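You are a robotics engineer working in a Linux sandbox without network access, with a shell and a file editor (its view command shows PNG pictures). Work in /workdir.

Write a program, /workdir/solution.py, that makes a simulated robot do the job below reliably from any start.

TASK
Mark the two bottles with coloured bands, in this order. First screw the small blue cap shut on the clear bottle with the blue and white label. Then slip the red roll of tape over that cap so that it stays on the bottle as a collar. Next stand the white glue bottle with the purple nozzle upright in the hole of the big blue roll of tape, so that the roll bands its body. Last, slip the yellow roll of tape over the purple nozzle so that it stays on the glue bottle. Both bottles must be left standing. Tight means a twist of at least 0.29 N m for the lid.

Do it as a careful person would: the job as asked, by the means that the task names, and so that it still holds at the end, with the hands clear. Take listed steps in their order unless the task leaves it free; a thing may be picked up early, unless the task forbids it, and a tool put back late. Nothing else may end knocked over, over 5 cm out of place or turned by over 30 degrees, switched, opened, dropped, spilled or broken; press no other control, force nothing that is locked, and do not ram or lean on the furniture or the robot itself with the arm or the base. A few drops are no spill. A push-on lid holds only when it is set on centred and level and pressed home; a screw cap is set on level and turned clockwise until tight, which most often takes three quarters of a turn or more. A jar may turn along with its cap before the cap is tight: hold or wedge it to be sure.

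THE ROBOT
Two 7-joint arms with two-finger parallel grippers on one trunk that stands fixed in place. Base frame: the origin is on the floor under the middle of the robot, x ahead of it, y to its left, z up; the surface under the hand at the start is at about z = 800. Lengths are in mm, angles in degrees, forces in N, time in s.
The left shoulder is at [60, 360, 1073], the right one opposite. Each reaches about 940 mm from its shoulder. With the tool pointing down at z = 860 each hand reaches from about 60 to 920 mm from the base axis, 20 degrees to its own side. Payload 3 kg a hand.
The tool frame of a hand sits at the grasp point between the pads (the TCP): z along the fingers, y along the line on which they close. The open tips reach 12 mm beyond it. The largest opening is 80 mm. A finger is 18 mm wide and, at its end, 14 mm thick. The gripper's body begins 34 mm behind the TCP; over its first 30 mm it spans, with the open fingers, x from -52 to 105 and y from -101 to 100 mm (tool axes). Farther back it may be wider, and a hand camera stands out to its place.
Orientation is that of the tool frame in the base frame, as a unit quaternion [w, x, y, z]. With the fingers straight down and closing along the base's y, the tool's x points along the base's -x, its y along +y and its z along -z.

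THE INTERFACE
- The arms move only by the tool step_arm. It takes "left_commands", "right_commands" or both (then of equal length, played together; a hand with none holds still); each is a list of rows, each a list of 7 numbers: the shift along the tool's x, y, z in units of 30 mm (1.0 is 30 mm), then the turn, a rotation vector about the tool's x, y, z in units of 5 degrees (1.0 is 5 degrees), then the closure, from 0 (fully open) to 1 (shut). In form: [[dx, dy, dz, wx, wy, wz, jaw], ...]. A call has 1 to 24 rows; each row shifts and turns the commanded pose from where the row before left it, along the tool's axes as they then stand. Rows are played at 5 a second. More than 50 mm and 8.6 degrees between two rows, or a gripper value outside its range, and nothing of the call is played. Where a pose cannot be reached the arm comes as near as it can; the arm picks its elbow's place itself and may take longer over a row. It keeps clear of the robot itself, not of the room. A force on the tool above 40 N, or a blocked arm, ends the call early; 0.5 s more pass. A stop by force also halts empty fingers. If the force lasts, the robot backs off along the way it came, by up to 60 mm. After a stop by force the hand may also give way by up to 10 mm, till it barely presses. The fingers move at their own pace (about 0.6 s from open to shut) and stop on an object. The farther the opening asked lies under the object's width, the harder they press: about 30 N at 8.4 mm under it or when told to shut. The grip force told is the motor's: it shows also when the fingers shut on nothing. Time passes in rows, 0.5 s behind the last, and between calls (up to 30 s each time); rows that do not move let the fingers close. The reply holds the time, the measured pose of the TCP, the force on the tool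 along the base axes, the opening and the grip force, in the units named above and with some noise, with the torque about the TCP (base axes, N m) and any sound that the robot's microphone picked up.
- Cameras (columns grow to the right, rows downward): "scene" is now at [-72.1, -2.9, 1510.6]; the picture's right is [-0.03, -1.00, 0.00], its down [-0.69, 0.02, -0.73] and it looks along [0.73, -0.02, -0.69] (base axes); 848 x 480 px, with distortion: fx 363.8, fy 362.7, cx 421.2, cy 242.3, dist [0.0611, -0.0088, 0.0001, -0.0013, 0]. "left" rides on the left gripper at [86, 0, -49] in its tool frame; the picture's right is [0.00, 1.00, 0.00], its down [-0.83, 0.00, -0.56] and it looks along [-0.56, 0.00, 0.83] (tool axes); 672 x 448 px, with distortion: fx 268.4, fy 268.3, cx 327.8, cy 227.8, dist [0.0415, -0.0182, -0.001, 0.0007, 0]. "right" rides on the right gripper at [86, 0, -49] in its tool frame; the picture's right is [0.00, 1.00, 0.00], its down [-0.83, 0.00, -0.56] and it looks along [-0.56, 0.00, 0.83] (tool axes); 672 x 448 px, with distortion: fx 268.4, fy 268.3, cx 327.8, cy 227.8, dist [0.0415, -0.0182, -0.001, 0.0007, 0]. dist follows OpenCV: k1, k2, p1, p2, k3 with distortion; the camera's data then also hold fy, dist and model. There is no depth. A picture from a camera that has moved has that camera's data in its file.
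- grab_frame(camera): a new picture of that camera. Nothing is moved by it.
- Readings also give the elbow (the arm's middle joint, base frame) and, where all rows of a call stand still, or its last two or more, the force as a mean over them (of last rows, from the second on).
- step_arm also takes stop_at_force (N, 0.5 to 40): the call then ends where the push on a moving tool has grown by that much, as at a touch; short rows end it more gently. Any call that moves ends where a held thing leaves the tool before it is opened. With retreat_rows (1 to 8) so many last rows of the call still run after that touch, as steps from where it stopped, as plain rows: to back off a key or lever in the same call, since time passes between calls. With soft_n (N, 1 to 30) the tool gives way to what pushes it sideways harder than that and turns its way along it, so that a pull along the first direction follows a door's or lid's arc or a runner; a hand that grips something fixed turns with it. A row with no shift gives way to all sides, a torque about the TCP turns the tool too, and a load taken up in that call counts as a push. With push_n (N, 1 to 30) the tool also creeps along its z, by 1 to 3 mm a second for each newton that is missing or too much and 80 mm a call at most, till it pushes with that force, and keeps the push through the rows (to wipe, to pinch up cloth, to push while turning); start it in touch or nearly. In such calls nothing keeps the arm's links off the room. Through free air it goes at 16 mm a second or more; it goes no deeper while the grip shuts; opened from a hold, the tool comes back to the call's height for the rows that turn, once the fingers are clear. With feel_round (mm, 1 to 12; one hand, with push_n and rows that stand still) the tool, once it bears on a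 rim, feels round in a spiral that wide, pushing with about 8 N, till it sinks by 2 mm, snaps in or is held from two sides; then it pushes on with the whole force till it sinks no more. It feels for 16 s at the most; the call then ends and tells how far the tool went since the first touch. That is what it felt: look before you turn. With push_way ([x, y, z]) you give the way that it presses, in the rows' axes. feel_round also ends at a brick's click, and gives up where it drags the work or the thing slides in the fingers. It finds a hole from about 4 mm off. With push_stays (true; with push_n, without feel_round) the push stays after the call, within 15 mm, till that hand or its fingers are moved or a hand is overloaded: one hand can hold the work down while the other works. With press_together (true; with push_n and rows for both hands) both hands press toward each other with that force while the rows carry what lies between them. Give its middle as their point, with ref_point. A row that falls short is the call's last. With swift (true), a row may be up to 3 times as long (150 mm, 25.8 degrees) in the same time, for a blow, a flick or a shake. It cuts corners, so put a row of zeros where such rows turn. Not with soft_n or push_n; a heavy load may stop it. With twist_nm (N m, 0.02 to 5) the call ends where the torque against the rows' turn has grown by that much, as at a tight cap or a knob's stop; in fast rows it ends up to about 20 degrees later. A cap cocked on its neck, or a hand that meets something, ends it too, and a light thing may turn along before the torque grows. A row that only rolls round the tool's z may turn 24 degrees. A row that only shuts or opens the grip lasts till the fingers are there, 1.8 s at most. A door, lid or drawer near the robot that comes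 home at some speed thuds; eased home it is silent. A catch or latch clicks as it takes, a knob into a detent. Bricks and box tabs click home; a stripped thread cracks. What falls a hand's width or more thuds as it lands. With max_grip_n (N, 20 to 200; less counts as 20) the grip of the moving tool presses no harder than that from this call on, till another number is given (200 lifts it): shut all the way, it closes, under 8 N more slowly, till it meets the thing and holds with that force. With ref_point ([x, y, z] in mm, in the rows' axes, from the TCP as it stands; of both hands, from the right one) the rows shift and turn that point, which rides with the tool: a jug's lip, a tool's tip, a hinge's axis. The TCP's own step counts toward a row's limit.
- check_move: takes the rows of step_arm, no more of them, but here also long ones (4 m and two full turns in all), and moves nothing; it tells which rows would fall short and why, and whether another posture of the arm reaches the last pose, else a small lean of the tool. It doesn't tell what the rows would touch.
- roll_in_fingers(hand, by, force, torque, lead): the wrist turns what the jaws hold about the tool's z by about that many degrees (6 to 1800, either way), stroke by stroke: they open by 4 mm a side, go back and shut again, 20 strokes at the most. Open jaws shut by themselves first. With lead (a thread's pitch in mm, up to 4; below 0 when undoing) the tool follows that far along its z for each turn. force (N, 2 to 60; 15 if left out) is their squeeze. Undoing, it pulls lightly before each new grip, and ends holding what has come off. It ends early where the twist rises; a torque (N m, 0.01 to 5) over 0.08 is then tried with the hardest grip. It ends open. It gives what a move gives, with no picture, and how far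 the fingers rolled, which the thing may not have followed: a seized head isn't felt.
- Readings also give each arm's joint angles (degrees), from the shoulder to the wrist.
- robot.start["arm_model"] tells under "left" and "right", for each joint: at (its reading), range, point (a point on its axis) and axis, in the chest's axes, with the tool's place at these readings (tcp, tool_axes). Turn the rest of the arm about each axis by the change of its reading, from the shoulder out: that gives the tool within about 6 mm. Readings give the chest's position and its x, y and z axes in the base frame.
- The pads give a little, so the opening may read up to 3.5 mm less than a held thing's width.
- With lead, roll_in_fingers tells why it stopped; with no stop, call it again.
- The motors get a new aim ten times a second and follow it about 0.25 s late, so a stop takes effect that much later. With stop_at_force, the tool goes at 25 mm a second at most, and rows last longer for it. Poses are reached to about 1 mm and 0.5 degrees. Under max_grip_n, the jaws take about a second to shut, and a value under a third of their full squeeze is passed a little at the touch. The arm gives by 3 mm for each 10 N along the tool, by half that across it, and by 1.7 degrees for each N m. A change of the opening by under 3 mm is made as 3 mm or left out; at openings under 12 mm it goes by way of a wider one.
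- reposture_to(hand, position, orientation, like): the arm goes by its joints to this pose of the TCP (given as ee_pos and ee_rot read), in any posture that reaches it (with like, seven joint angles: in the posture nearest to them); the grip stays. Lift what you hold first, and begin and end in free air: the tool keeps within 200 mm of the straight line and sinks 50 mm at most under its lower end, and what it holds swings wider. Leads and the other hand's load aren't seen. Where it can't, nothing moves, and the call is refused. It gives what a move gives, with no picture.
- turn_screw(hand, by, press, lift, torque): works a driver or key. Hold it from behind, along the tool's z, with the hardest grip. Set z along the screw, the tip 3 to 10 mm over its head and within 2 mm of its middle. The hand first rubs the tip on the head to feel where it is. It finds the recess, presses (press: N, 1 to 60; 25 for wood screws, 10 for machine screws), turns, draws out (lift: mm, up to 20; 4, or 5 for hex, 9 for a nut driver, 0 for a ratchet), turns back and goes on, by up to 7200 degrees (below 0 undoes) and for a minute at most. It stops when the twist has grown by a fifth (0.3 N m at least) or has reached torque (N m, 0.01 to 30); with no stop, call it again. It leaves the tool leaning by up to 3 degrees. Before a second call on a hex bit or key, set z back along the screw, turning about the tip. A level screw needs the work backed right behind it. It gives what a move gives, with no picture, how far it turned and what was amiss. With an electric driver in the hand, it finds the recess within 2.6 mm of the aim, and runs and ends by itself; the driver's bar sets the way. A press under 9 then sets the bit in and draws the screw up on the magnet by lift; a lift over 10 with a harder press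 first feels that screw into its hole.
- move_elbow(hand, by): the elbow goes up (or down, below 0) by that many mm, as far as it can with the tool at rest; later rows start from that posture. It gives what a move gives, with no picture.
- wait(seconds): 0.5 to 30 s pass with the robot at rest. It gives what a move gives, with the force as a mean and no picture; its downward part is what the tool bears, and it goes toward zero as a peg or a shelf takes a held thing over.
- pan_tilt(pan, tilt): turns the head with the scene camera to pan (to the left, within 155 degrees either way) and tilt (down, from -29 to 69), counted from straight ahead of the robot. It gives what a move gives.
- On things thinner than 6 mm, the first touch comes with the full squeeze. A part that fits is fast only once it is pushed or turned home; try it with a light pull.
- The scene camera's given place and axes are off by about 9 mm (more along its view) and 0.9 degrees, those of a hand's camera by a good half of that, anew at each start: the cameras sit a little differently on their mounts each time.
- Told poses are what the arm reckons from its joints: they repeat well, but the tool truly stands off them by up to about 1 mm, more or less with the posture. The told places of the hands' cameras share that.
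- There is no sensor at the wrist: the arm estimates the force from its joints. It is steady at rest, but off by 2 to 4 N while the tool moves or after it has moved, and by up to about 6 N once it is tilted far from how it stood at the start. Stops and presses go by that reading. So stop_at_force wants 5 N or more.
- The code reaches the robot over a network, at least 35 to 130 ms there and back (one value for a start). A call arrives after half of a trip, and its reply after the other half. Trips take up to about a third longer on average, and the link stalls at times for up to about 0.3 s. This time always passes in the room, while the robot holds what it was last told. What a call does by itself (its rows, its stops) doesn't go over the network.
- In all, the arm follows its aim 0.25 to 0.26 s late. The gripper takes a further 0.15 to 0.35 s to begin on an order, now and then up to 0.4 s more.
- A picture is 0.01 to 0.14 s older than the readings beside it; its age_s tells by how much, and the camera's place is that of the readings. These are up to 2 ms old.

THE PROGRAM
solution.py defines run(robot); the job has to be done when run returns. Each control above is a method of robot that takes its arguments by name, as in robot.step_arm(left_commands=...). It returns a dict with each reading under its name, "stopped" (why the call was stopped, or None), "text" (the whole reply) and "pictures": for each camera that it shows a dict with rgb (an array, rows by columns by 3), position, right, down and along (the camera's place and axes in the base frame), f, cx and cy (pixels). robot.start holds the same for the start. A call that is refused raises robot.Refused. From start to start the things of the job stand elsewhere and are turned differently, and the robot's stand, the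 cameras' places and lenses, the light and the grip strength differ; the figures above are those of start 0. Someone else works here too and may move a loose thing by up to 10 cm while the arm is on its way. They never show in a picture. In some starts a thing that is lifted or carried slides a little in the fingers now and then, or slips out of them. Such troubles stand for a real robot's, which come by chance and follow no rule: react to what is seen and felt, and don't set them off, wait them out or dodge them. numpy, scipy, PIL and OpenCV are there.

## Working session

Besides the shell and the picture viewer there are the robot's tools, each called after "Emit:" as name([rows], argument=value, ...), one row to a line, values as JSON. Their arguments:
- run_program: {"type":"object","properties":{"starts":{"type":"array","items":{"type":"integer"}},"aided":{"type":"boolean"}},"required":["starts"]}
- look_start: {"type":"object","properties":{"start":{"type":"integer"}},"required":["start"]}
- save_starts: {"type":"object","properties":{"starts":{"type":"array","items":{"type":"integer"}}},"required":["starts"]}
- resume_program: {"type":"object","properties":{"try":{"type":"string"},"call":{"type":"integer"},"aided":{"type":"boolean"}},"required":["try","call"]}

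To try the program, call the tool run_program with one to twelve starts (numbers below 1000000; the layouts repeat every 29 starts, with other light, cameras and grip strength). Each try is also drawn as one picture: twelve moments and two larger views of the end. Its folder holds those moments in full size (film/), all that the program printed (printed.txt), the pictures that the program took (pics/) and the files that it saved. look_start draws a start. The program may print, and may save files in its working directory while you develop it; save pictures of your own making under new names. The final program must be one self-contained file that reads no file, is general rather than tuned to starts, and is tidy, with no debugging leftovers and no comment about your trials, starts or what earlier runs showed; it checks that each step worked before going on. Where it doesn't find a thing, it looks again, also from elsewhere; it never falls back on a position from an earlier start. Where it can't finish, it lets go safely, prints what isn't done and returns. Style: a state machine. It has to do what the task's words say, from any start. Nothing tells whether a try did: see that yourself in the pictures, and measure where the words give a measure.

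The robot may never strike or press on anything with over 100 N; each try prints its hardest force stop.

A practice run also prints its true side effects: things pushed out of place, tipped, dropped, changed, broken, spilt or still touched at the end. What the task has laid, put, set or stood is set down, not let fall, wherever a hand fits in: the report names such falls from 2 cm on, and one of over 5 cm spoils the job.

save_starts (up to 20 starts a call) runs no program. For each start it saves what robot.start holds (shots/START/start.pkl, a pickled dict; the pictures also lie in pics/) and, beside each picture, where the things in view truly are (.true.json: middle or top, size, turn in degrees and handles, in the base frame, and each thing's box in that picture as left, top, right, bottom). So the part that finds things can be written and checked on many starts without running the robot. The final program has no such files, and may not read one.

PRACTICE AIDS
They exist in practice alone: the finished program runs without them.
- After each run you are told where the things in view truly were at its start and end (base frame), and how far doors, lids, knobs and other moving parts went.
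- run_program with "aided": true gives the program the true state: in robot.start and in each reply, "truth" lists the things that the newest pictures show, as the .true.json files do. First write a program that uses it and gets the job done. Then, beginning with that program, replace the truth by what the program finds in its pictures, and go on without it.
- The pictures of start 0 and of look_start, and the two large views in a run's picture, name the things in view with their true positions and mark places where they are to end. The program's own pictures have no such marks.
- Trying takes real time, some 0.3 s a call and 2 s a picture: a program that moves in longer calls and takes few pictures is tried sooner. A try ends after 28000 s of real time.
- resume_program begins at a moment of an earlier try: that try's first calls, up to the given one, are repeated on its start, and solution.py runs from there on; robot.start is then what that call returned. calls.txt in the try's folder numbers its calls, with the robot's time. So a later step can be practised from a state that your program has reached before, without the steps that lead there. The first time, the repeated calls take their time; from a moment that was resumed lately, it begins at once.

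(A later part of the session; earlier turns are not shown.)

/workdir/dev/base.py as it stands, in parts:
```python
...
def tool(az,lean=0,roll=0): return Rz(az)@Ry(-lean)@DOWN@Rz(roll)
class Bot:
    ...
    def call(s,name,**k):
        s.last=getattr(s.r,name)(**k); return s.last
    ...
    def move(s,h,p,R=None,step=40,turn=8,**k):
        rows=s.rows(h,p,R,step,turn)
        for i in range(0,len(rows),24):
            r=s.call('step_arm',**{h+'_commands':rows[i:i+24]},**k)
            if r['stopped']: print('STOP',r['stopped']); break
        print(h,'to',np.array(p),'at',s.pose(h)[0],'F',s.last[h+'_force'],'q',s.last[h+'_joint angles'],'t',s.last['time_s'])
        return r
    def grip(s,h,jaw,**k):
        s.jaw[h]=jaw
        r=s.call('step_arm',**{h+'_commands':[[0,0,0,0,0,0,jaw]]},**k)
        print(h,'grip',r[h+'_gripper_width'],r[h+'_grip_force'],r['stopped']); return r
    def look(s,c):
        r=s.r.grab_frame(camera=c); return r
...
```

Emit:
run_program(starts=[6], aided=true)

```text
start 6: the program ran to its end; ended at 31 s after 26 calls; force stops 0; side effects: none; picture: runs/003_start6/film.png
truly, at the start (base frame, mm): alcohol bottle middle [655.0, 141.0, 874.0], turned 108.0 degrees; insulating tape middle [728.0, 332.0, 809.0], turned -109.0 degrees; glue bottle middle [701.0, -186.0, 887.0], turned -128.0 degrees; masking tape middle [770.0, -27.0, 812.0], turned -147.0 degrees; insulating tape middle [670.0, -301.0, 809.0], turned -148.0 degrees; lid middle [670.0, 250.0, 808.0], turned -90.0 degrees; arming switch middle [879.0, 370.0, 840.0], slid to 0.0 (shut 0.0, open 10.0)
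truly, at the end (base frame, mm): alcohol bottle middle [655.0, 141.0, 874.0], turned 108.0 degrees; insulating tape middle [728.0, 332.0, 809.0], turned -109.0 degrees; glue bottle middle [701.0, -186.0, 887.0], turned -128.0 degrees; masking tape middle [770.0, -27.0, 812.0], turned -147.0 degrees; insulating tape middle [670.0, -301.0, 809.0], turned -148.0 degrees; lid middle [670.0, 250.0, 808.0], turned -90.0 degrees; arming switch middle [879.0, 370.0, 840.0], slid to 0.0 (shut 0.0, open 10.0); beeper switch middle [879.0, 460.0, 840.0], slid to 0.0 (shut 0.0, open 10.0); pitch stick middle [923.0, 367.0, 851.0], turned to 0.0 degrees (shut -26.0, open 26.0); throttle stick middle [914.0, 453.0, 849.0], turned to -26.0 degrees (shut -26.0, open 26.0); flight battery middle [885.0, 150.0, 814.0], turned -90.0 degrees; radio power switch middle [927.0, 415.0, 840.0], slid to 0.0 (shut 0.0, open 10.0); radio transmitter middle [919.0, 410.0, 818.0], turned -90.0 degrees; blue battery plug middle [885.0, 21.0, 804.0], turned 0.0 degrees
truly, parts that move: arming switch slides from 0 (shut) to 10 (open) mm: 0 at the start, 0 to 0 on the way, 0 at the end; pitch stick turns from -26 (shut) to 26 (open) degrees: 0 at the start, 0 to 0 on the way, 0 at the end; radio power switch slides from 0 (shut) to 10 (open) mm: 0 at the start, 0 to 0 on the way, 0 at the end; beeper switch slides from 0 (shut) to 10 (open) mm: 0 at the start, 0 to 0 on the way, 0 at the end; throttle stick turns from -26 (shut) to 26 (open) degrees: -26 at the start, -26 to -26 on the way, -26 at the end; right tricopter motor turns from 0 (shut) to 360 (open) degrees: -0 at the start, -0 to -0 on the way, -0 at the end; front left motor turns from 0 (shut) to 360 (open) degrees: -0 at the start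, -0 to -0 on the way, -0 at the end
: None, 'text': 'right hand would fall short: row 1 (row 1: the arm is stretched; short by 77.0 mm and 0.0 degrees; no clear posture reaches the last pose from here)', 'right hand would fall short': 'row 1 (row 1: the arm is stretched; short by 77.0 mm and 0.0 degrees; no clear posture reaches the last pose from here)', 'truth': [{'name': 'alcohol bottle', 'centre': [655.0, 141.0, 874.0], 'size': [56.0, 56.0, 148.0], 'yaw': 108.0, 'tilt': 0, 'foot_top_z': [800.0, 948.0]}, {'name': 'insulating tape', 'centre': [728.0, 332.0, 809.0], 'size': [62.0, 62.0, 19.0], 'yaw': -109.0, 'tilt': 0, 'foot_top_z': [800.0, 819.0]}, {'name': 'glue bottle', 'centre': [701.0, -186.0, 887.0], 'size': [66.0, 42.0, 175.0], 'yaw': -128.0, 'tilt': 0, 'foot_top_z': [800.0, 975.0]}, {'name': 'masking tape', 'centre': [770.0, -27.0, 812.0], 'size': [112.0, 112.0, 25.0], 'yaw': -147.0, 'tilt': 0, 'foot_top_z': [800.0, 825.0]}, {'name': 'insulating tape', 'centre': [670.0, -301.0, 809.0], 'size': [62.0, 62.0, 19.0], 'yaw': -148.0, 'tilt': 0, 'foot_top_z': [800.0, 819.0]}, {'name': 'lid', 'centre': [670.0, 250.0, 808.0], 'size': [28.0, 28.0, 16.0], 'yaw': -90.0, 'tilt': 0, 'foot_top_z': [800.0, 816.0]}, {'name': 'arming switch', 'centre': [879.0, 370.0, 840.0], 'handles': [[879.0, 370.0, 842.0]], 'moves': 'slides', 'axis': [0.0, -1.0, 0.0], 'now': 0.0, 'shut_open': [0.0, 10.0]}, {'name': 'beeper switch', 'centre': [879.0, 460.0, 840.0], 'handles': [[879.0, 460.0, 842.0]], 'moves': 'slides', 'axis': [0.0, -1.0, 0.0], 'now': 0.0, 'shut_open': [0.0, 10.0]}, {'name': 'pitch stick', 'centre': [923.0, 367.0, 851.0], 'handles': [[923.0, 367.0, 856.0]], 'moves': 'turns', 'axis': [0.0, 1.0, 0.0], 'pivot': [923.0, 367.0, 830.0], 'now': 0.0, 'shut_open': [-26.0, 26.0]}, {'name':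 'flight battery', 'centre': [885.0, 150.0, 814.0], 'size': [70.0, 33.0, 28.0], 'yaw': -90.0, 'tilt': 0, 'foot_top_z': [800.0, 828.0]}, {'name': 'radio power switch', 'centre': [927.0, 415.0, 840.0], 'handles': [[927.0, 415.0, 842.0]], 'moves': 'slides', 'axis': [0.0, -1.0, 0.0], 'now': 0.0, 'shut_open': [0.0, 10.0]}, {'name': 'radio transmitter', 'centre': [919.0, 410.0, 818.0], 'size': [150.0, 117.0, 36.0], 'yaw': -90.0, 'tilt': 0, 'foot_top_z': [800.0, 836.0]}], 'pictures': {}}
right to [ 560  -50 1100] at [ 559.8  -51.5 1100.5] F [-1.3, 0.8, 1.4] q [20.5, -0.6, 1.1, 123.5, 61.9, 54.2, -105.7] t 26.6
left to [ 600  300 1100] at [ 599.6  300.2 1100.3] F [0.4, -0.7, -0.4] q [2.3, -1.9, 4.0, 116.4, 0.3, 65.7, -83.9] t 30.5
```

```bash
cd /workdir; ls runs/003_start6 runs/003_start6/pics; cut -c1-420 runs/003_start6/printed.txt; cat runs/003_start6/calls.txt | head -8 | cut -c1-300
```

```text
runs/003_start6:
calls.txt
film
film.png
pics
printed.txt
solution.py

runs/003_start6/pics:
000_left.json
000_left.png
000_right.json
000_right.png
000_scene.json
000_scene.png
002_left.json
002_left.png
004_left.json
004_left.png
007_left.json
007_left.png
010_left.json
010_left.png
013_left.json
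013_left.png
015_right.json
015_right.png
017_right.json
017_right.png
021_right.json
021_right.png
027_right.json
027_right.png
030_right.json
030_right.png
031_scene.json
031_scene.png
[{'name': 'alcohol bottle', 'centre': [655.0, 141.0, 874.0], 'size': [56.0, 56.0, 148.0], 'yaw': 108.0, 'tilt': 0, 'foot_top_z': [800.0, 948.0]}, {'name': 'insulating tape', 'centre': [728.0, 332.0, 809.0], 'size': [62.0, 62.0, 19.0], 'yaw': -109.0, 'tilt': 0, 'foot_top_z': [800.0, 819.0]}, {'name': 'glue bottle', 'centre': [701.0, -186.0, 887.0], 'size': [66.0, 42.0, 175.0], 'yaw': -128.0, 'tilt': 0, 'foot_top_z': [
['Refused', 'start']
left to [ 640  100 1080] at [ 639.7  100.9 1079.7] F [-0.3, 0.3, 0.2] q [13.3, 15.1, 12.1, 97.7, -3.4, 67.6, 26.2] t 2.4
dict_keys(['stopped', 'text', 'time_s', 'left_ee_pos', 'left_ee_rot', 'left_force', 'left_ft_torque', 'left_gripper_width', 'left_grip_force', 'left_joint angles', 'left_elbow', 'right_ee_pos', 'right_ee_rot', 'right_force', 'right_ft_torque', 'right_gripper_width', 'right_grip_force', 'right_joint angles', 'right_elbow', "left joints allow a turn about the tool's z of", 'chest position', 'chest axes', 'head pan, til
time_s: 2.4
left_ee_pos: [639.7, 100.9, 1079.7]
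left_ee_rot: [0.0, 0.0, 1.0, 0.0]
left_force: [-0.3, 0.3, 0.2]
left_ft_torque: [0.04, 0.21, -0.25]
left_gripper_width: 80.1
left_grip_force: 0.1
left_joint angles: [13.3, 15.1, 12.1, 97.7, -3.4, 67.6, 26.2]
left_elbow: [212.2, 306.0, 1357.1]
right_ee_pos: [516.0, -201.2, 1168.5]
right_ee_rot: [0.0, 0.0, 1.0, 0.0]
right_force: [0.0, 0.1, 0.5]
right_ft_torque: [-0.07, -0.09, 0.02]
right_gripper_width: 80.1
right_grip_force: 0.0
right_joint angles: [10.2, -14.3, 8.1, 119.7, 2.1, 74.4, 17.6]
right_elbow: [59.0, -347.9, 1399.0]
left joints allow a turn about the tool's z of: [240.0, -90.0]
chest position: [-0.0, 0.0, 1073.1]
chest axes: [[1.0, 0.0, 0.0], [0.0, 1.0, 0.0], [0.0, 0.0, 1.0]]
head pan, tilt: [1.2, 51.0]
[{'name': 'alcohol bottle', 'centre': [655.0, 141.0, 874.0], 'size': [56.0, 56.0, 148.0], 'yaw': 108.0, 'tilt': 0, 'foot_top_z': [800.0, 948.0]}, {'name': 'insulating tape', 'centre': [728.0, 332.0, 809.0], 'size': [62.0, 62.0, 19.0], 'yaw': -109.0, 'tilt': 0, 'foot_top_z': [800.0, 819.0]}, {'name': 'glue bottle', 'centre': [701.0, -186.0, 887.0], 'size': [66.0, 42.0, 175.0], 'yaw': -128.0, 'tilt': 0, 'foot_top_z': [
dict_keys(['stopped', 'text', 'taken', 'truth', 'pictures'])
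taken
[{'name': 'alcohol bottle', 'centre': [655.0, 141.0, 874.0], 'size': [56.0, 56.0, 148.0], 'yaw': 108.0, 'tilt': 0, 'foot_top_z': [800.0, 948.0]}, {'name': 'insulating tape', 'centre': [728.0, 332.0, 809.0], 'size': [62.0, 62.0, 19.0], 'yaw': -109.0, 'tilt': 0, 'foot_top_z': [800.0, 819.0]}, {'name': 'glue bottle', 'centre': [701.0, -186.0, 887.0], 'size': [66.0, 42.0, 175.0], 'yaw': -128.0, 'tilt': 0, 'foot_top_z': [
left to [ 655  141 1000] at [ 655.2  139.5 1000.1] F [0.6, -0.1, -0.3] q [11.0, 18.9, 10.3, 104.1, -4.0, 57.3, 22.8] t 4.5
left to [600 141 975] at [599.7 141.6 974.9] F [1.3, 0.0, 0.5] q [11.4, 12.2, 11.1, 117.9, -3.1, 50.0, 24.2] t 5.6
left to [ 670  300 1000] at [ 670.9  299.4 1000.2] F [-0.2, -0.1, 0.3] q [1.2, 15.2, 4.8, 109.3, -1.5, 55.5, 6.7] t 8.1
left to [670 280 900] at [669.3 280.8 899.5] F [-0.5, -0.6, 0.1] q [2.8, 23.9, 4.8, 112.7, -2.8, 43.7, 9.2] t 10.1
left to [728 332 860] at [727.9 332.  860.6] F [-0.8, 0.1, 1.0] q [-0.7, 35.9, 3.4, 99.2, -2.6, 45.3, 3.9] t 11.5
right to [ 640 -186 1030] at [ 639.3 -185.4 1030.1] F [-0.1, -0.1, 0.5] q [9.5, 12.1, 7.7, 109.1, -1.9, 59.1, 18.1] t 13.2
right to [ 701 -186 1010] at [ 701.6 -186.  1010. ] F [-0.9, -0.1, 0.7] q [9.3, 23.6, 6.9, 95.4, -3.1, 61.4, 17.0] t 14.4
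right to [ 740  -27 1030] at [ 740.   -28.1 1029.4] F [0.1, 0.5, -0.5] q [21.1, 43.1, 8.4, 61.0, -6.2, 76.1, 28.9] t 16.1
right to [ 740  -27 1000] at [ 739.8  -25.6 1000.7] F [0.3, 0.3, -0.3] q [21.0, 44.1, 8.4, 63.5, -6.1, 72.8, 28.5] t 17.1
left to [ 600  300 1100] at [ 599.8  300.3 1098.5] F [1.0, -1.3, 0.3] q [0.9, -2.0, 5.4, 116.8, 0.2, 65.0, 6.2] t 20.0
right to [ 560 -100 1100] at [ 560.  -99. 1100.] F [-0.5, -0.2, -0.5] q [17.2, 1.7, 10.4, 112.1, -0.1, 66.3, 27.8] t 22.5
{'stopped': None, 'text': 'right hand would fall short: row 1 (row 1: the arm is stretched; short by 77.0 mm and 0.0 degrees; no clear posture reaches the last pose from here)', 'right hand would fall short': 'row 1 (row 1: the arm is stretched; short by 77.0 mm and 0.0 degrees; no clear posture reaches the last pose from here)', 'truth': [{'name': 'alcohol bottle', 'centre': [655.0, 141.0, 874.0], 'size': [56.0, 56.
right to [ 560  -50 1100] at [ 559.8  -51.5 1100.5] F [-1.3, 0.8, 1.4] q [20.5, -0.6, 1.1, 123.5, 61.9, 54.2, -105.7] t 26.6
left to [ 600  300 1100] at [ 599.6  300.2 1100.3] F [0.4, -0.7, -0.4] q [2.3, -1.9, 4.0, 116.4, 0.3, 65.7, -83.9] t 30.5
1 2.4 s step_arm
2 2.5 s grab_frame
3 4.5 s step_arm
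4 4.6 s grab_frame
5 5.6 s step_arm
6 5.7 s grab_frame
7 8.1 s step_arm
8 10.1 s step_arm
```

```bash
cd /workdir; cat > dev/mont.py <<'E'
import sys,cv2,numpy as np
# usage: mont.py out cols scale files...
out,cols,sc=sys.argv[1],int(sys.argv[2]),float(sys.argv[3]); fs=sys.argv[4:]
ims=[]
for f in fs:
    im=cv2.imread(f); im=cv2.resize(im,None,fx=sc,fy=sc,interpolation=cv2.INTER_AREA if sc<1 else cv2.INTER_CUBIC)
    cv2.putText(im,'/'.join(f.split('/')[-3:]).replace('/pics',''),(4,14),0,0.45,(0,255,255),1); ims.append(im)
H=max(i.shape[0] for i in ims); W=max(i.shape[1] for i in ims)
rows=(len(ims)+cols-1)//cols
M=np.zeros((H*rows,W*cols,3),np.uint8)
for k,i in enumerate(ims): M[k//cols*H:k//cols*H+i.shape[0],k%cols*W:k%cols*W+i.shape[1]]=i
cv2.imwrite(out,M)
E
p=runs/003_start6/pics; python3 dev/mont.py v/a.png 3 1 $p/002_left.png $p/004_left.png $p/007_left.png $p/010_left.png $p/013_left.png $p/015_right.png $p/017_right.png $p/027_right.png $p/030_right.png
```

```text
(no output)
```

View /workdir/v/a.png

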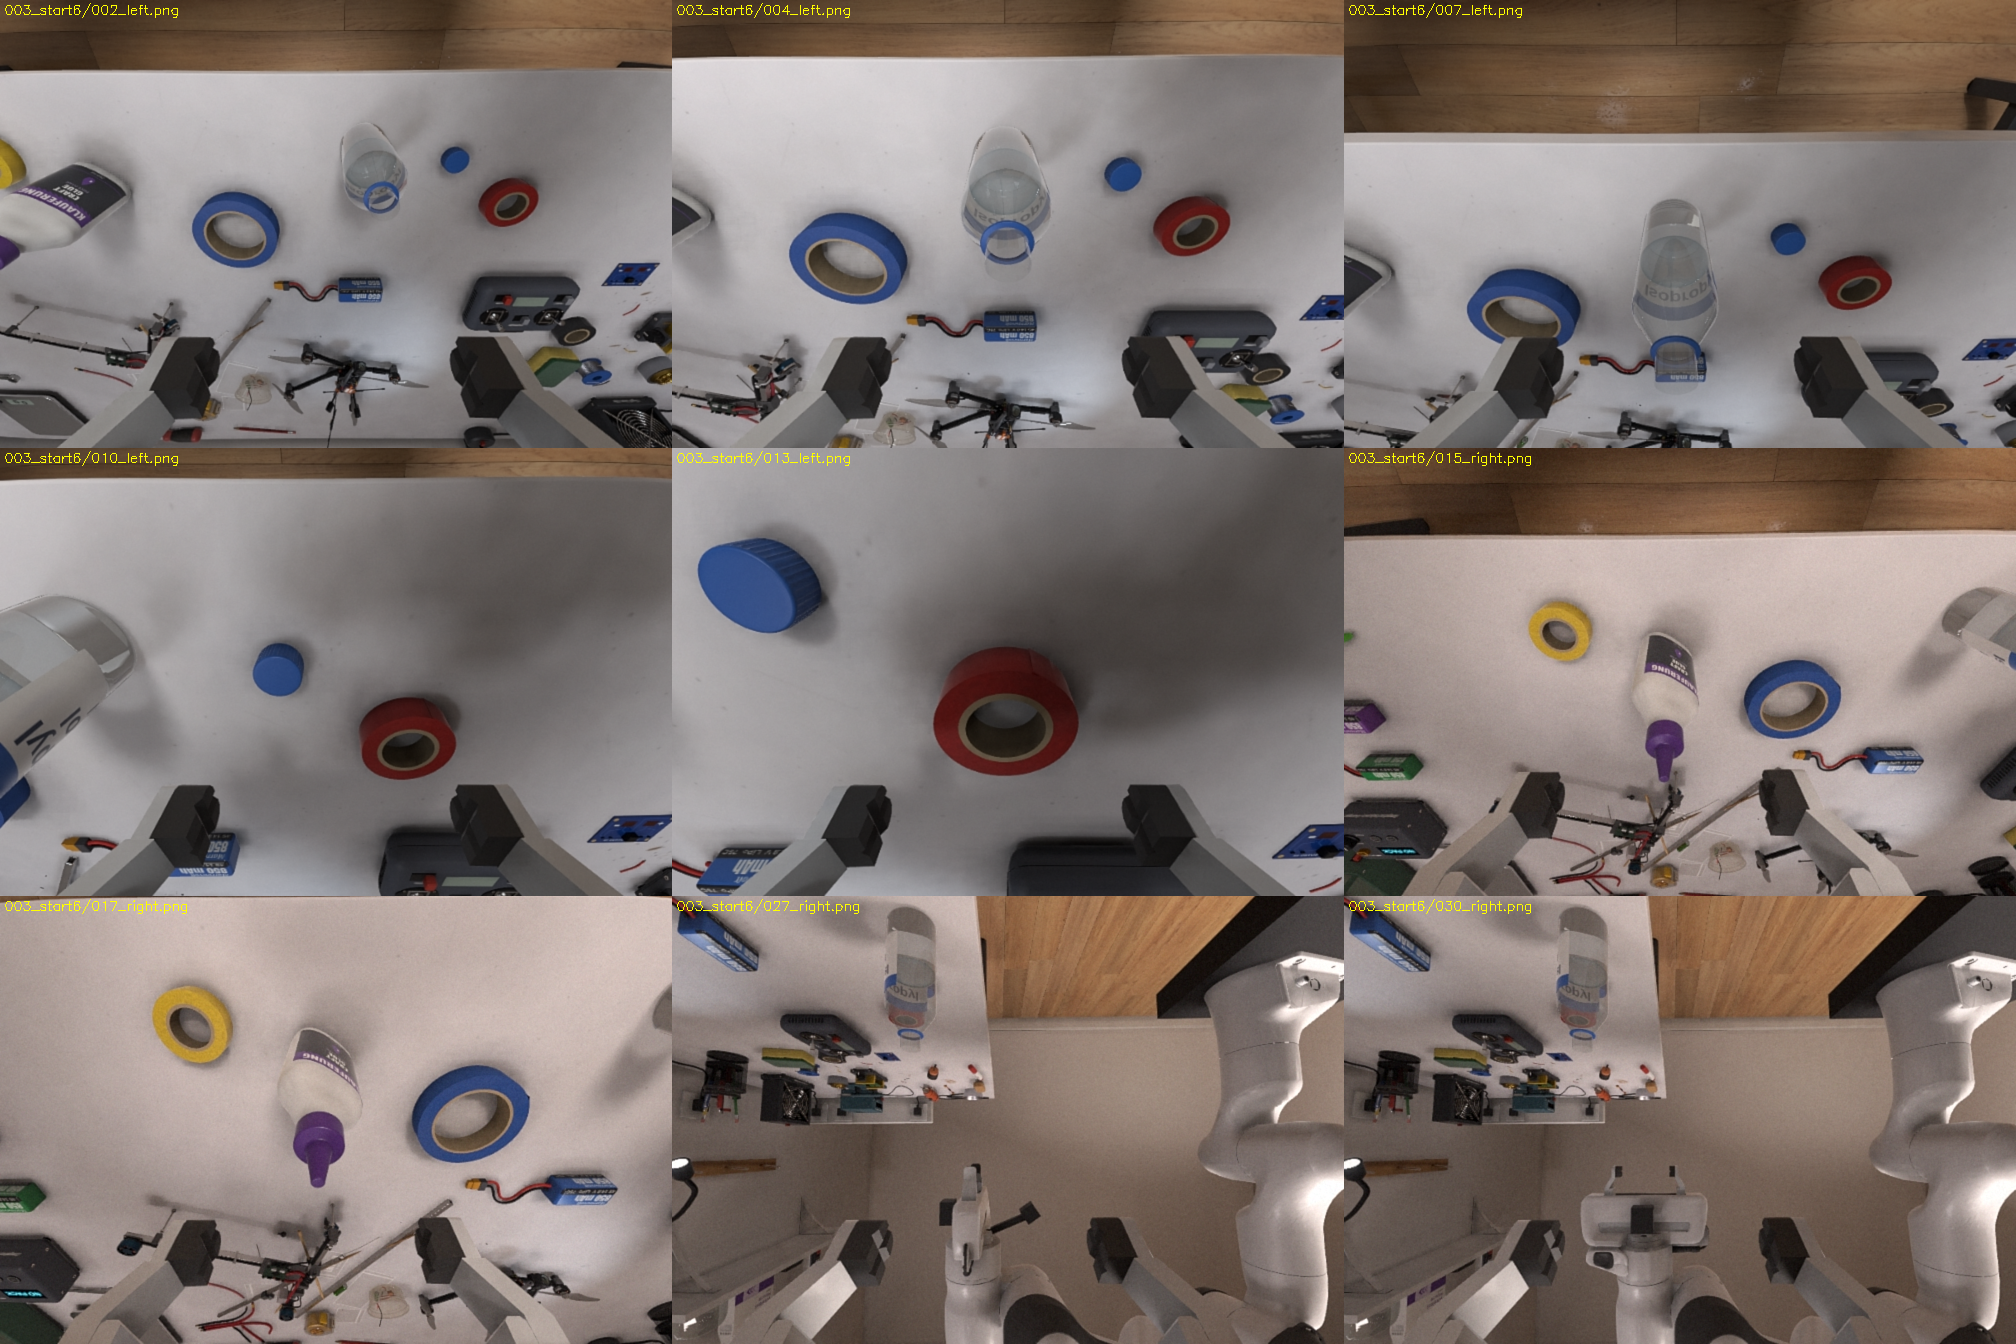

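```bash
cd /workdir; python3 -c "
import cv2,numpy as np
p='runs/003_start6/pics/'
a=cv2.imread(p+'027_right.png')[250:448,220:420][::-1,::-1];b=cv2.imread(p+'030_right.png')[250:448,200:400][::-1,::-1]
c=cv2.imread(p+'007_left.png')[200:398,240:440][::-1,::-1];d=cv2.imread(p+'015_right.png')[160:358,220:420][::-1,::-1]
f=lambda i:cv2.resize(i,None,fx=4,fy=4,interpolation=cv2.INTER_CUBIC)
cv2.imwrite('v/a.png',np.vstack([np.hstack([f(a),f(b)]),np.hstack([f(c),f(d)])]))
"
```

```text
(no output)
```

View /workdir/v/a.png

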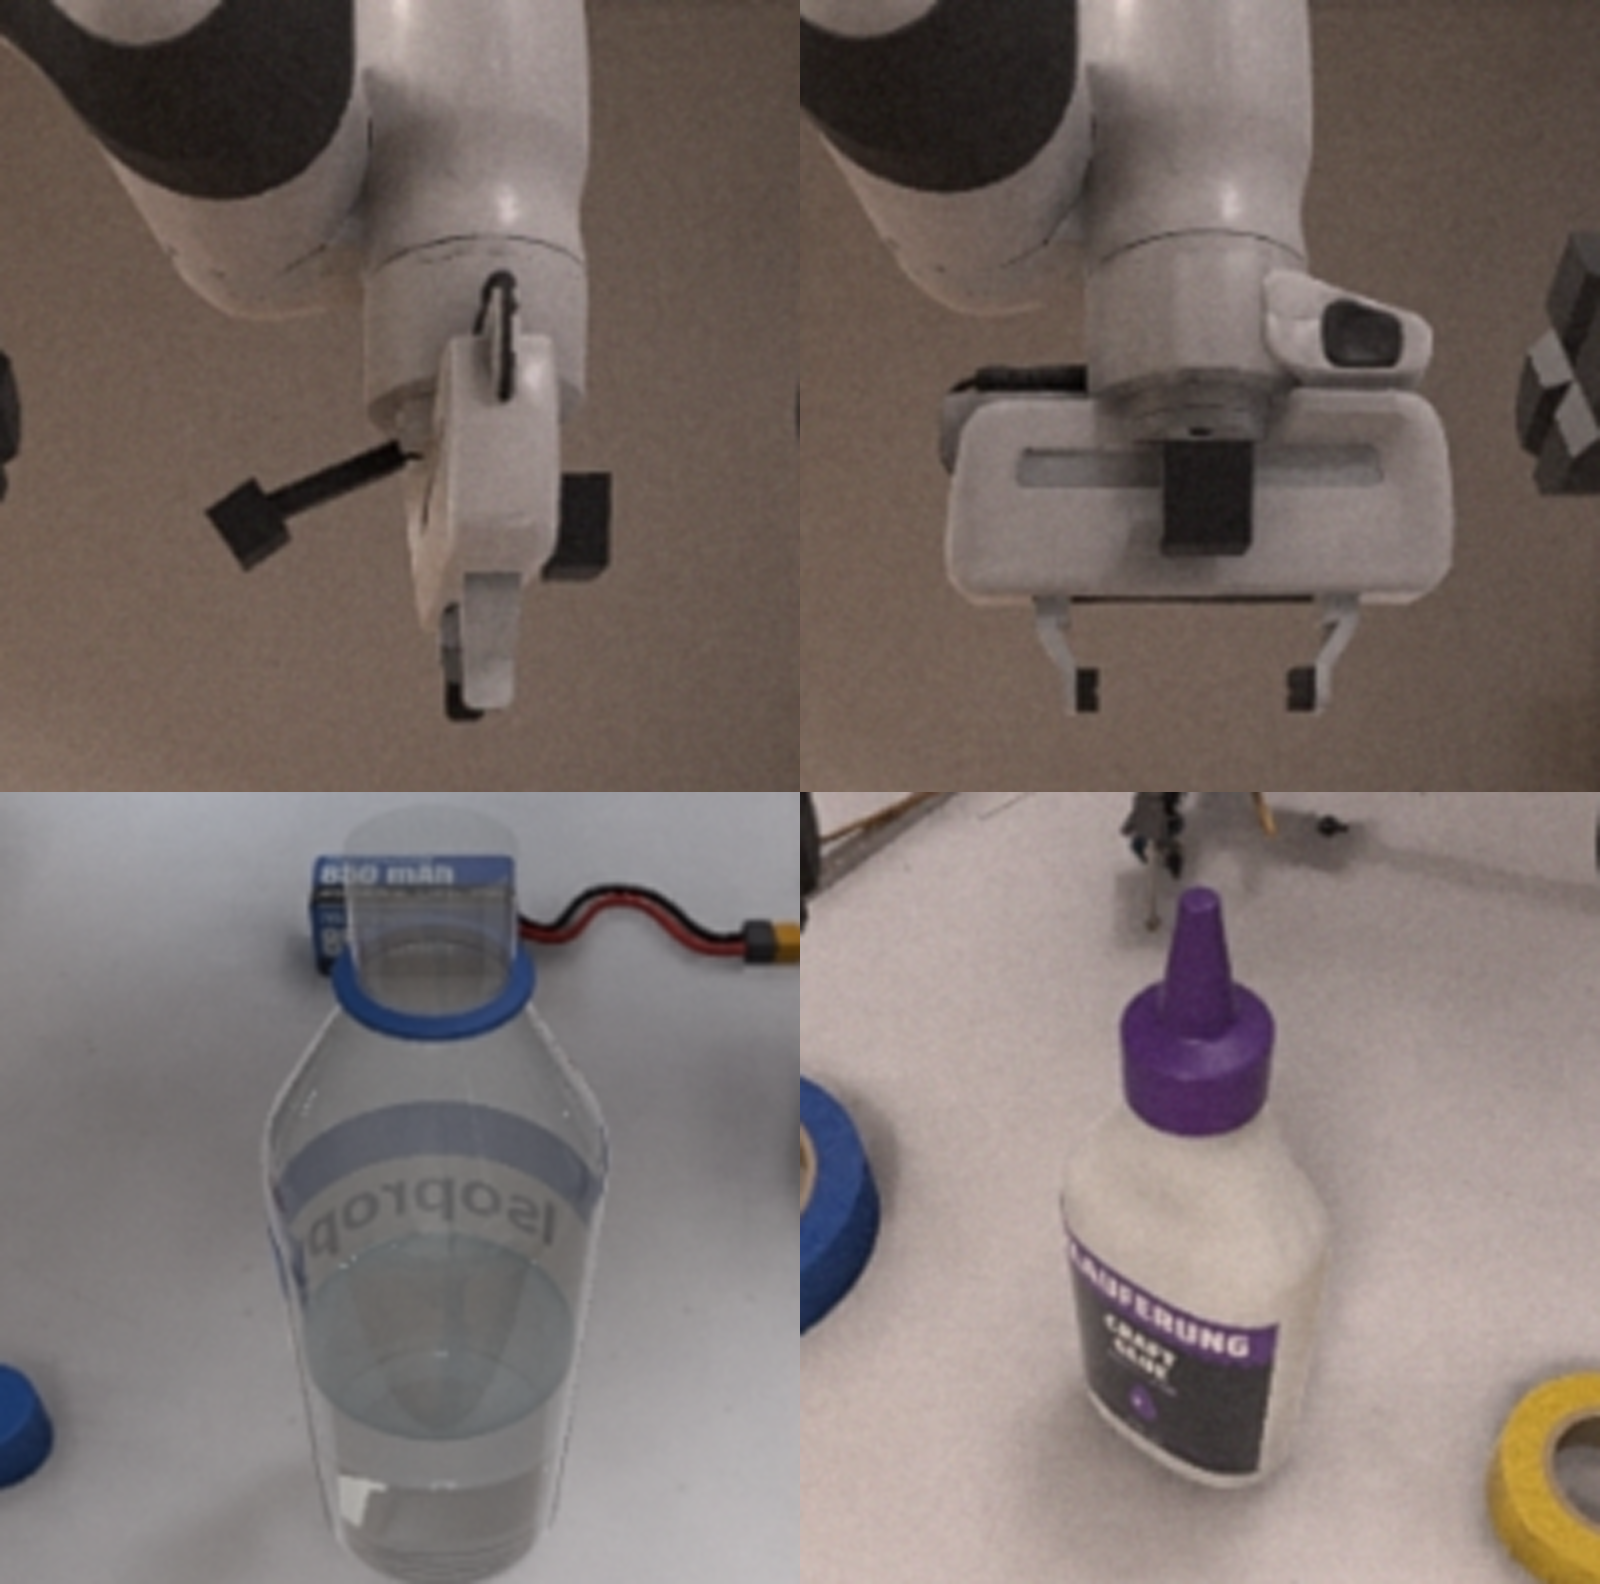

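```bash
cd /workdir; cat >> dev/base.py <<'E'
def tr(r,*names):
    for t in r['truth']:
        if t['name'] in names: print('   T',{k:v for k,v in t.items() if k not in('box',)})
def get(r,name,k=0): return np.array([t for t in r['truth'] if t['name']==name][k]['centre'])
def extra(r):
    print('   ',[l for l in r['text'].split('\n') if not l.startswith(('right_','left_elbow','chest','head','left_ee_rot'))])
E
cat dev/base.py > solution.py; cat >> solution.py <<'E'
def run(robot):
    b=Bot(robot)
    cap=get(robot.start,'lid'); bot=get(robot.start,'alcohol bottle')
    R=tool(0,0,-90)
    b.jaw['left']=0.4
    b.move('left',[*cap[:2],1000],R); b.move('left',[*cap[:2],850],R); b.look('left');b.move('left',[*cap[:2],816],R,step=10)
    b.grip('left',1.0); b.look('left')
    b.move('left',[*cap[:2],990],R); tr(b.look('left'),'lid')
    R=tool(0)
    b.move('left',[*bot[:2],990],R); b.move('left',[*bot[:2],972],R);tr(b.look('left'),'lid')
    r=b.move('left',[*bot[:2],950],R,step=3,stop_at_force=5); extra(r); tr(b.look('left'),'lid','alcohol bottle')
    r=b.call('step_arm',left_commands=[[0,0,0,0,0,0,1]]*5,push_n=8); extra(r); tr(r,'lid','alcohol bottle')
    for i in range(4):
        r=b.call('step_arm',left_commands=[[0,0,0,0,0,3,1]]*3,push_n=8,twist_nm=0.4); extra(r); tr(r,'lid','alcohol bottle')
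    b.look('left')
    r=b.call('roll_in_fingers',hand='left',by=720,force=30,torque=0.35,lead=3); extra(r); tr(r,'lid','alcohol bottle')
    b.look('left')
    b.jaw['left']=0.3
    b.move('left',[*bot[:2],1000],None); tr(b.look('left'),'lid','alcohol bottle')
E
```

```text
(no output)
```

Emit:
run_program(starts=[6], aided=true)

```text
start 6: the program ran to its end; ended at 76 s after 23 calls; force stops 0; side effects: none; picture: runs/004_start6/film.png
truly, at the start (base frame, mm): alcohol bottle middle [655.0, 141.0, 874.0], turned 108.0 degrees; insulating tape middle [728.0, 332.0, 809.0], turned -109.0 degrees; glue bottle middle [701.0, -186.0, 887.0], turned -128.0 degrees; masking tape middle [770.0, -27.0, 812.0], turned -147.0 degrees; insulating tape middle [670.0, -301.0, 809.0], turned -148.0 degrees; lid middle [670.0, 250.0, 808.0], turned -90.0 degrees; arming switch middle [879.0, 370.0, 840.0], slid to 0.0 (shut 0.0, open 10.0)
truly, at the end (base frame, mm): alcohol bottle middle [655.0, 143.0, 874.0], turned 164.0 degrees; insulating tape middle [728.0, 332.0, 809.0], turned -109.0 degrees; glue bottle middle [701.0, -186.0, 887.0], turned -128.0 degrees; masking tape middle [770.0, -27.0, 812.0], turned -147.0 degrees; insulating tape middle [670.0, -301.0, 809.0], turned -148.0 degrees; lid middle [655.0, 143.0, 944.0], turned -1.0 degrees; flight battery middle [885.0, 150.0, 814.0], turned -90.0 degrees; red lead of the blue battery middle [896.0, 74.0, 804.0]; blue battery plug middle [885.0, 21.0, 804.0], turned 0.0 degrees; black lead of the blue battery middle [906.0, 75.0, 803.0]; pitch stick middle [923.0, 367.0, 851.0], turned to 0.0 degrees (shut -26.0, open 26.0); radio transmitter middle [919.0, 410.0,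 818.0], turned -90.0 degrees; thin bamboo skewer middle [999.0, -55.0, 809.0], turned 131.0 degrees; front left motor middle [1059.0, 57.0, 827.0], turned to -0.0 degrees (shut 0.0, open 360.0)
truly, parts that move: arming switch slides from 0 (shut) to 10 (open) mm: 0 at the start, 0 to 0 on the way, 0 at the end; pitch stick turns from -26 (shut) to 26 (open) degrees: 0 at the start, 0 to 0 on the way, 0 at the end; beeper switch slides from 0 (shut) to 10 (open) mm: 0 at the start, 0 to 0 on the way, 0 at the end; radio power switch slides from 0 (shut) to 10 (open) mm: 0 at the start, 0 to 0 on the way, 0 at the end; throttle stick turns from -26 (shut) to 26 (open) degrees: -26 at the start, -26 to -26 on the way, -26 at the end; front left motor turns from 0 (shut) to 360 (open) degrees: -0 at the start, -0 to -0 on the way, -0 at the end
ottle', 'centre': [655.0, 141.0, 874.0], 'size': [56.0, 56.0, 148.0], 'yaw': 104.0, 'tilt': 0, 'foot_top_z': [800.0, 948.0]}
   T {'name': 'lid', 'centre': [655.0, 140.0, 946.0], 'size': [28.0, 28.0, 16.0], 'yaw': 90.0, 'tilt': 0, 'foot_top_z': [937.0, 954.0]}
    ['time_s: 21.6', 'left_ee_pos: [655.4, 141.1, 952.8]', 'left_force: [0.8, -0.2, 7.0]', 'left_ft_torque: [-0.03, 0.06, -0.04]', 'left_gripper_width: 26.6', 'left_grip_force: 25.7', 'left_joint angles: [-12.5, 26.4, 36.1, 106.5, -19.3, 52.9, -102.7]', "left joints allow a turn about the tool's z of: [120.0, -240.0]"]
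   T {'name': 'alcohol bottle', 'centre': [655.0, 141.0, 874.0], 'size': [56.0, 56.0, 148.0], 'yaw': 103.0, 'tilt': 0, 'foot_top_z': [800.0, 948.0]}
   T {'name': 'lid', 'centre': [655.0, 141.0, 945.0], 'size': [28.0, 28.0, 16.0], 'yaw': 45.0, 'tilt': 0, 'foot_top_z': [937.0, 953.0]}
    ['time_s: 22.8', 'left_ee_pos: [655.3, 140.7, 952.4]', 'left_force: [0.8, -1.4, 5.8]', 'left_ft_torque: [-0.02, 0.18, -0.24]', 'left_gripper_width: 26.6', 'left_grip_force: 25.3', 'left_joint angles: [-18.6, 29.0, 43.4, 106.0, -24.4, 54.2, -144.7]', "left joints allow a turn about the tool's z of: [80.0, -280.0]"]
   T {'name': 'alcohol bottle', 'centre': [655.0, 141.0, 874.0], 'size': [56.0, 56.0, 148.0], 'yaw': 103.0, 'tilt': 0, 'foot_top_z': [800.0, 948.0]}
   T {'name': 'lid', 'centre': [655.0, 140.0, 945.0], 'size': [28.0, 28.0, 16.0], 'yaw': 0.0, 'tilt': 0, 'foot_top_z': [936.0, 953.0]}
    ['time_s: 74.1', 'left_ee_pos: [654.3, 142.9, 952.3]', 'left_force: [1.2, -0.3, -0.5]', 'left_mean force: [1.2, -0.25, -0.53]', 'left_ft_torque: [0.09, 0.1, -0.21]', 'left_gripper_width: 41.6', 'left_grip_force: 0.1', 'left_joint angles: [-13.3, 26.4, 36.9, 106.9, -19.9, 52.7, -147.7]', 'fingers rolled: 720.0', 'strokes: 5']
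   T {'name': 'alcohol bottle', 'centre': [655.0, 143.0, 874.0], 'size': [56.0, 56.0, 148.0], 'yaw': 164.0, 'tilt': 0, 'foot_top_z': [800.0, 948.0]}
   T {'name': 'lid', 'centre': [655.0, 143.0, 944.0], 'size': [28.0, 28.0, 16.0], 'yaw': -1.0, 'tilt': 0, 'foot_top_z': [936.0, 952.0]}
left to [ 655.  141. 1000.] at [654.9 141.1 999.7] F [-0.2, 0.3, -1.2] q [-14.3, 22.8, 38.6, 104.4, -16.9, 58.0, -149.4] t 75.8
   T {'name': 'alcohol bottle', 'centre': [655.0, 143.0, 874.0], 'size': [56.0, 56.0, 148.0], 'yaw': 164.0, 'tilt': 0, 'foot_top_z': [800.0, 948.0]}
   T {'name': 'lid', 'centre': [655.0, 143.0, 944.0], 'size': [28.0, 28.0, 16.0], 'yaw': -1.0, 'tilt': 0, 'foot_top_z': [936.0, 952.0]}
```

```bash
cd /workdir; cut -c1-400 runs/004_start6/printed.txt | head -28; p=runs/004_start6/pics; ls $p/*.png; python3 dev/mont.py v/a.png 3 0.8 $(ls $p/*left.png | tail -n +2 | head -9)
```

```text
left to [ 670.  250. 1000.] at [670.3 250.1 999.6] F [0.7, -0.4, -0.8] q [7.8, 16.2, 2.6, 107.9, -1.2, 55.8, 101.2] t 3.0
left to [670. 250. 850.] at [669.  249.3 850.4] F [0.4, 0.7, 0.0] q [8.3, 29.6, 2.0, 111.9, -1.0, 38.6, 100.7] t 4.6
left to [670. 250. 816.] at [670.5 249.6 815.8] F [0.4, 0.3, 0.0] q [8.6, 33.8, 1.6, 111.0, -1.0, 35.3, 100.7] t 6.1
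left grip 26.6 26.1 None
left to [670. 250. 990.] at [669.1 250.8 989.7] F [0.2, 0.6, -0.1] q [9.3, 16.7, 0.9, 108.7, -0.4, 54.7, 100.4] t 9.6
   T {'name': 'lid', 'centre': [669.0, 250.0, 982.0], 'size': [28.0, 28.0, 16.0], 'yaw': -90.0, 'tilt': 0, 'foot_top_z': [974.0, 991.0]}
left to [655. 141. 990.] at [656.1 140.8 990.8] F [1.1, 0.5, 1.2] q [7.2, 19.9, 14.3, 104.7, -5.6, 56.1, 24.5] t 12.8
left to [655. 141. 972.] at [655.  141.4 972.3] F [0.4, -0.5, 1.0] q [5.0, 21.2, 16.5, 106.0, -7.1, 53.7, 24.5] t 13.6
   T {'name': 'lid', 'centre': [655.0, 141.0, 964.0], 'size': [28.0, 28.0, 16.0], 'yaw': 180.0, 'tilt': 0, 'foot_top_z': [956.0, 972.0]}
STOP stopped in row 8 (left hand): the force on the tool changed by as much as was asked; the commanded pose now lies on the row's line, as far along as the tool got
left to [655. 141. 950.] at [655.1 140.6 954.3] F [0.0, -0.1, -0.7] q [5.6, 22.7, 16.0, 106.5, -8.1, 52.0, 25.3] t 16.1
    ['time_s: 16.1', 'left_ee_pos: [655.1, 140.6, 954.3]', 'left_force: [0.0, -0.1, -0.7]', 'left_ft_torque: [0.09, -0.06, 0.11]', 'left_gripper_width: 26.6', 'left_grip_force: 25.8', 'left_joint angles: [5.6, 22.7, 16.0, 106.5, -8.1, 52.0, 25.3]', "left joints allow a turn about the tool's z of: [260.0, -100.0]", "stopped in row 8 (left hand): the force on the tool changed by as much as was asked
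   T {'name': 'alcohol bottle', 'centre': [655.0, 140.0, 874.0], 'size': [56.0, 56.0, 148.0], 'yaw': 108.0, 'tilt': 0, 'foot_top_z': [800.0, 948.0]}
   T {'name': 'lid', 'centre': [655.0, 140.0, 947.0], 'size': [28.0, 28.0, 16.0], 'yaw': 180.0, 'tilt': 0, 'foot_top_z': [938.0, 955.0]}
    ['time_s: 17.8', 'left_ee_pos: [655.4, 140.7, 954.2]', 'left_force: [-1.6, -0.7, 8.6]', 'left_mean force: [-1.5, -0.59, 7.59]', 'left_ft_torque: [0.08, 0.07, 0.13]', 'left_gripper_width: 26.6', 'left_grip_force: 26.1', 'left_joint angles: [5.6, 22.8, 16.0, 106.4, -8.1, 52.0, 25.3]', "left joints allow a turn about the tool's z of: [260.0, -100.0]"]
   T {'name': 'alcohol bottle', 'centre': [655.0, 140.0, 874.0], 'size': [56.0, 56.0, 148.0], 'yaw': 108.0, 'tilt': 0, 'foot_top_z': [800.0, 948.0]}
   T {'name': 'lid', 'centre': [655.0, 140.0, 946.0], 'size': [28.0, 28.0, 16.0], 'yaw': 180.0, 'tilt': 0, 'foot_top_z': [938.0, 954.0]}
    ['time_s: 19.0', 'left_ee_pos: [654.9, 140.9, 953.7]', 'left_force: [-0.2, -0.4, 8.3]', 'left_ft_torque: [0.01, 0.01, -0.06]', 'left_gripper_width: 26.6', 'left_grip_force: 25.8', 'left_joint angles: [-0.3, 23.4, 22.5, 106.7, -11.3, 51.7, -17.7]', "left joints allow a turn about the tool's z of: [210.0, -150.0]"]
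   T {'name': 'alcohol bottle', 'centre': [655.0, 141.0, 874.0], 'size': [56.0, 56.0, 148.0], 'yaw': 108.0, 'tilt': 0, 'foot_top_z': [800.0, 948.0]}
   T {'name': 'lid', 'centre': [655.0, 141.0, 946.0], 'size': [28.0, 28.0, 16.0], 'yaw': 135.0, 'tilt': 0, 'foot_top_z': [938.0, 954.0]}
    ['time_s: 20.2', 'left_ee_pos: [655.2, 140.6, 953.3]', 'left_force: [0.7, -1.1, 5.7]', 'left_ft_torque: [0.19, 0.13, -0.25]', 'left_gripper_width: 26.6', 'left_grip_force: 25.7', 'left_joint angles: [-6.2, 24.7, 29.1, 106.5, -15.2, 52.3, -60.3]', "left joints allow a turn about the tool's z of: [170.0, -190.0]"]
   T {'name': 'alcohol bottle', 'centre': [655.0, 141.0, 874.0], 'size': [56.0, 56.0, 148.0], 'yaw': 104.0, 'tilt': 0, 'foot_top_z': [800.0, 948.0]}
   T {'name': 'lid', 'centre': [655.0, 140.0, 946.0], 'size': [28.0, 28.0, 16.0], 'yaw': 90.0, 'tilt': 0, 'foot_top_z': [937.0, 954.0]}
    ['time_s: 21.6', 'left_ee_pos: [655.4, 141.1, 952.8]', 'left_force: [0.8, -0.2, 7.0]', 'left_ft_torque: [-0.03, 0.06, -0.04]', 'left_gripper_width: 26.6', 'left_grip_force: 25.7', 'left_joint angles: [-12.5, 26.4, 36.1, 106.5, -19.3, 52.9, -102.7]', "left joints allow a turn about the tool's z of: [120.0, -240.0]"]
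   T {'name': 'alcohol bottle', 'centre': [655.0, 141.0, 874.0], 'size': [56.0, 56.0, 148.0], 'yaw': 103.0, 'tilt': 0, 'foot_top_z': [800.0, 948.0]}
   T {'name': 'lid', 'centre': [655.0, 141.0, 945.0], 'size': [28.0, 28.0, 16.0], 'yaw': 45.0, 'tilt': 0, 'foot_top_z': [937.0, 953.0]}
    ['time_s: 22.8', 'left_ee_pos: [655.3, 140.7, 952.4]', 'left_force: [0.8, -1.4, 5.8]', 'left_ft_torque: [-0.02, 0.18, -0.24]', 'left_gripper_width: 26.6', 'left_grip_force: 25.3', 'left_joint angles: [-18.6, 29.0, 43.4, 106.0, -24.4, 54.2, -144.7]', "left joints allow a turn about the tool's z of: [80.0, -280.0]"]
   T {'name': 'alcohol bottle', 'centre': [655.0, 141.0, 874.0], 'size': [56.0, 56.0, 148.0], 'yaw': 103.0, 'tilt': 0, 'foot_top_z': [800.0, 948.0]}
runs/004_start6/pics/000_left.png
runs/004_start6/pics/000_right.png
runs/004_start6/pics/000_scene.png
runs/004_start6/pics/003_left.png
runs/004_start6/pics/007_left.png
runs/004_start6/pics/009_left.png
runs/004_start6/pics/013_left.png
runs/004_start6/pics/015_left.png
runs/004_start6/pics/022_left.png
runs/004_start6/pics/026_left.png
runs/004_start6/pics/028_left.png
```

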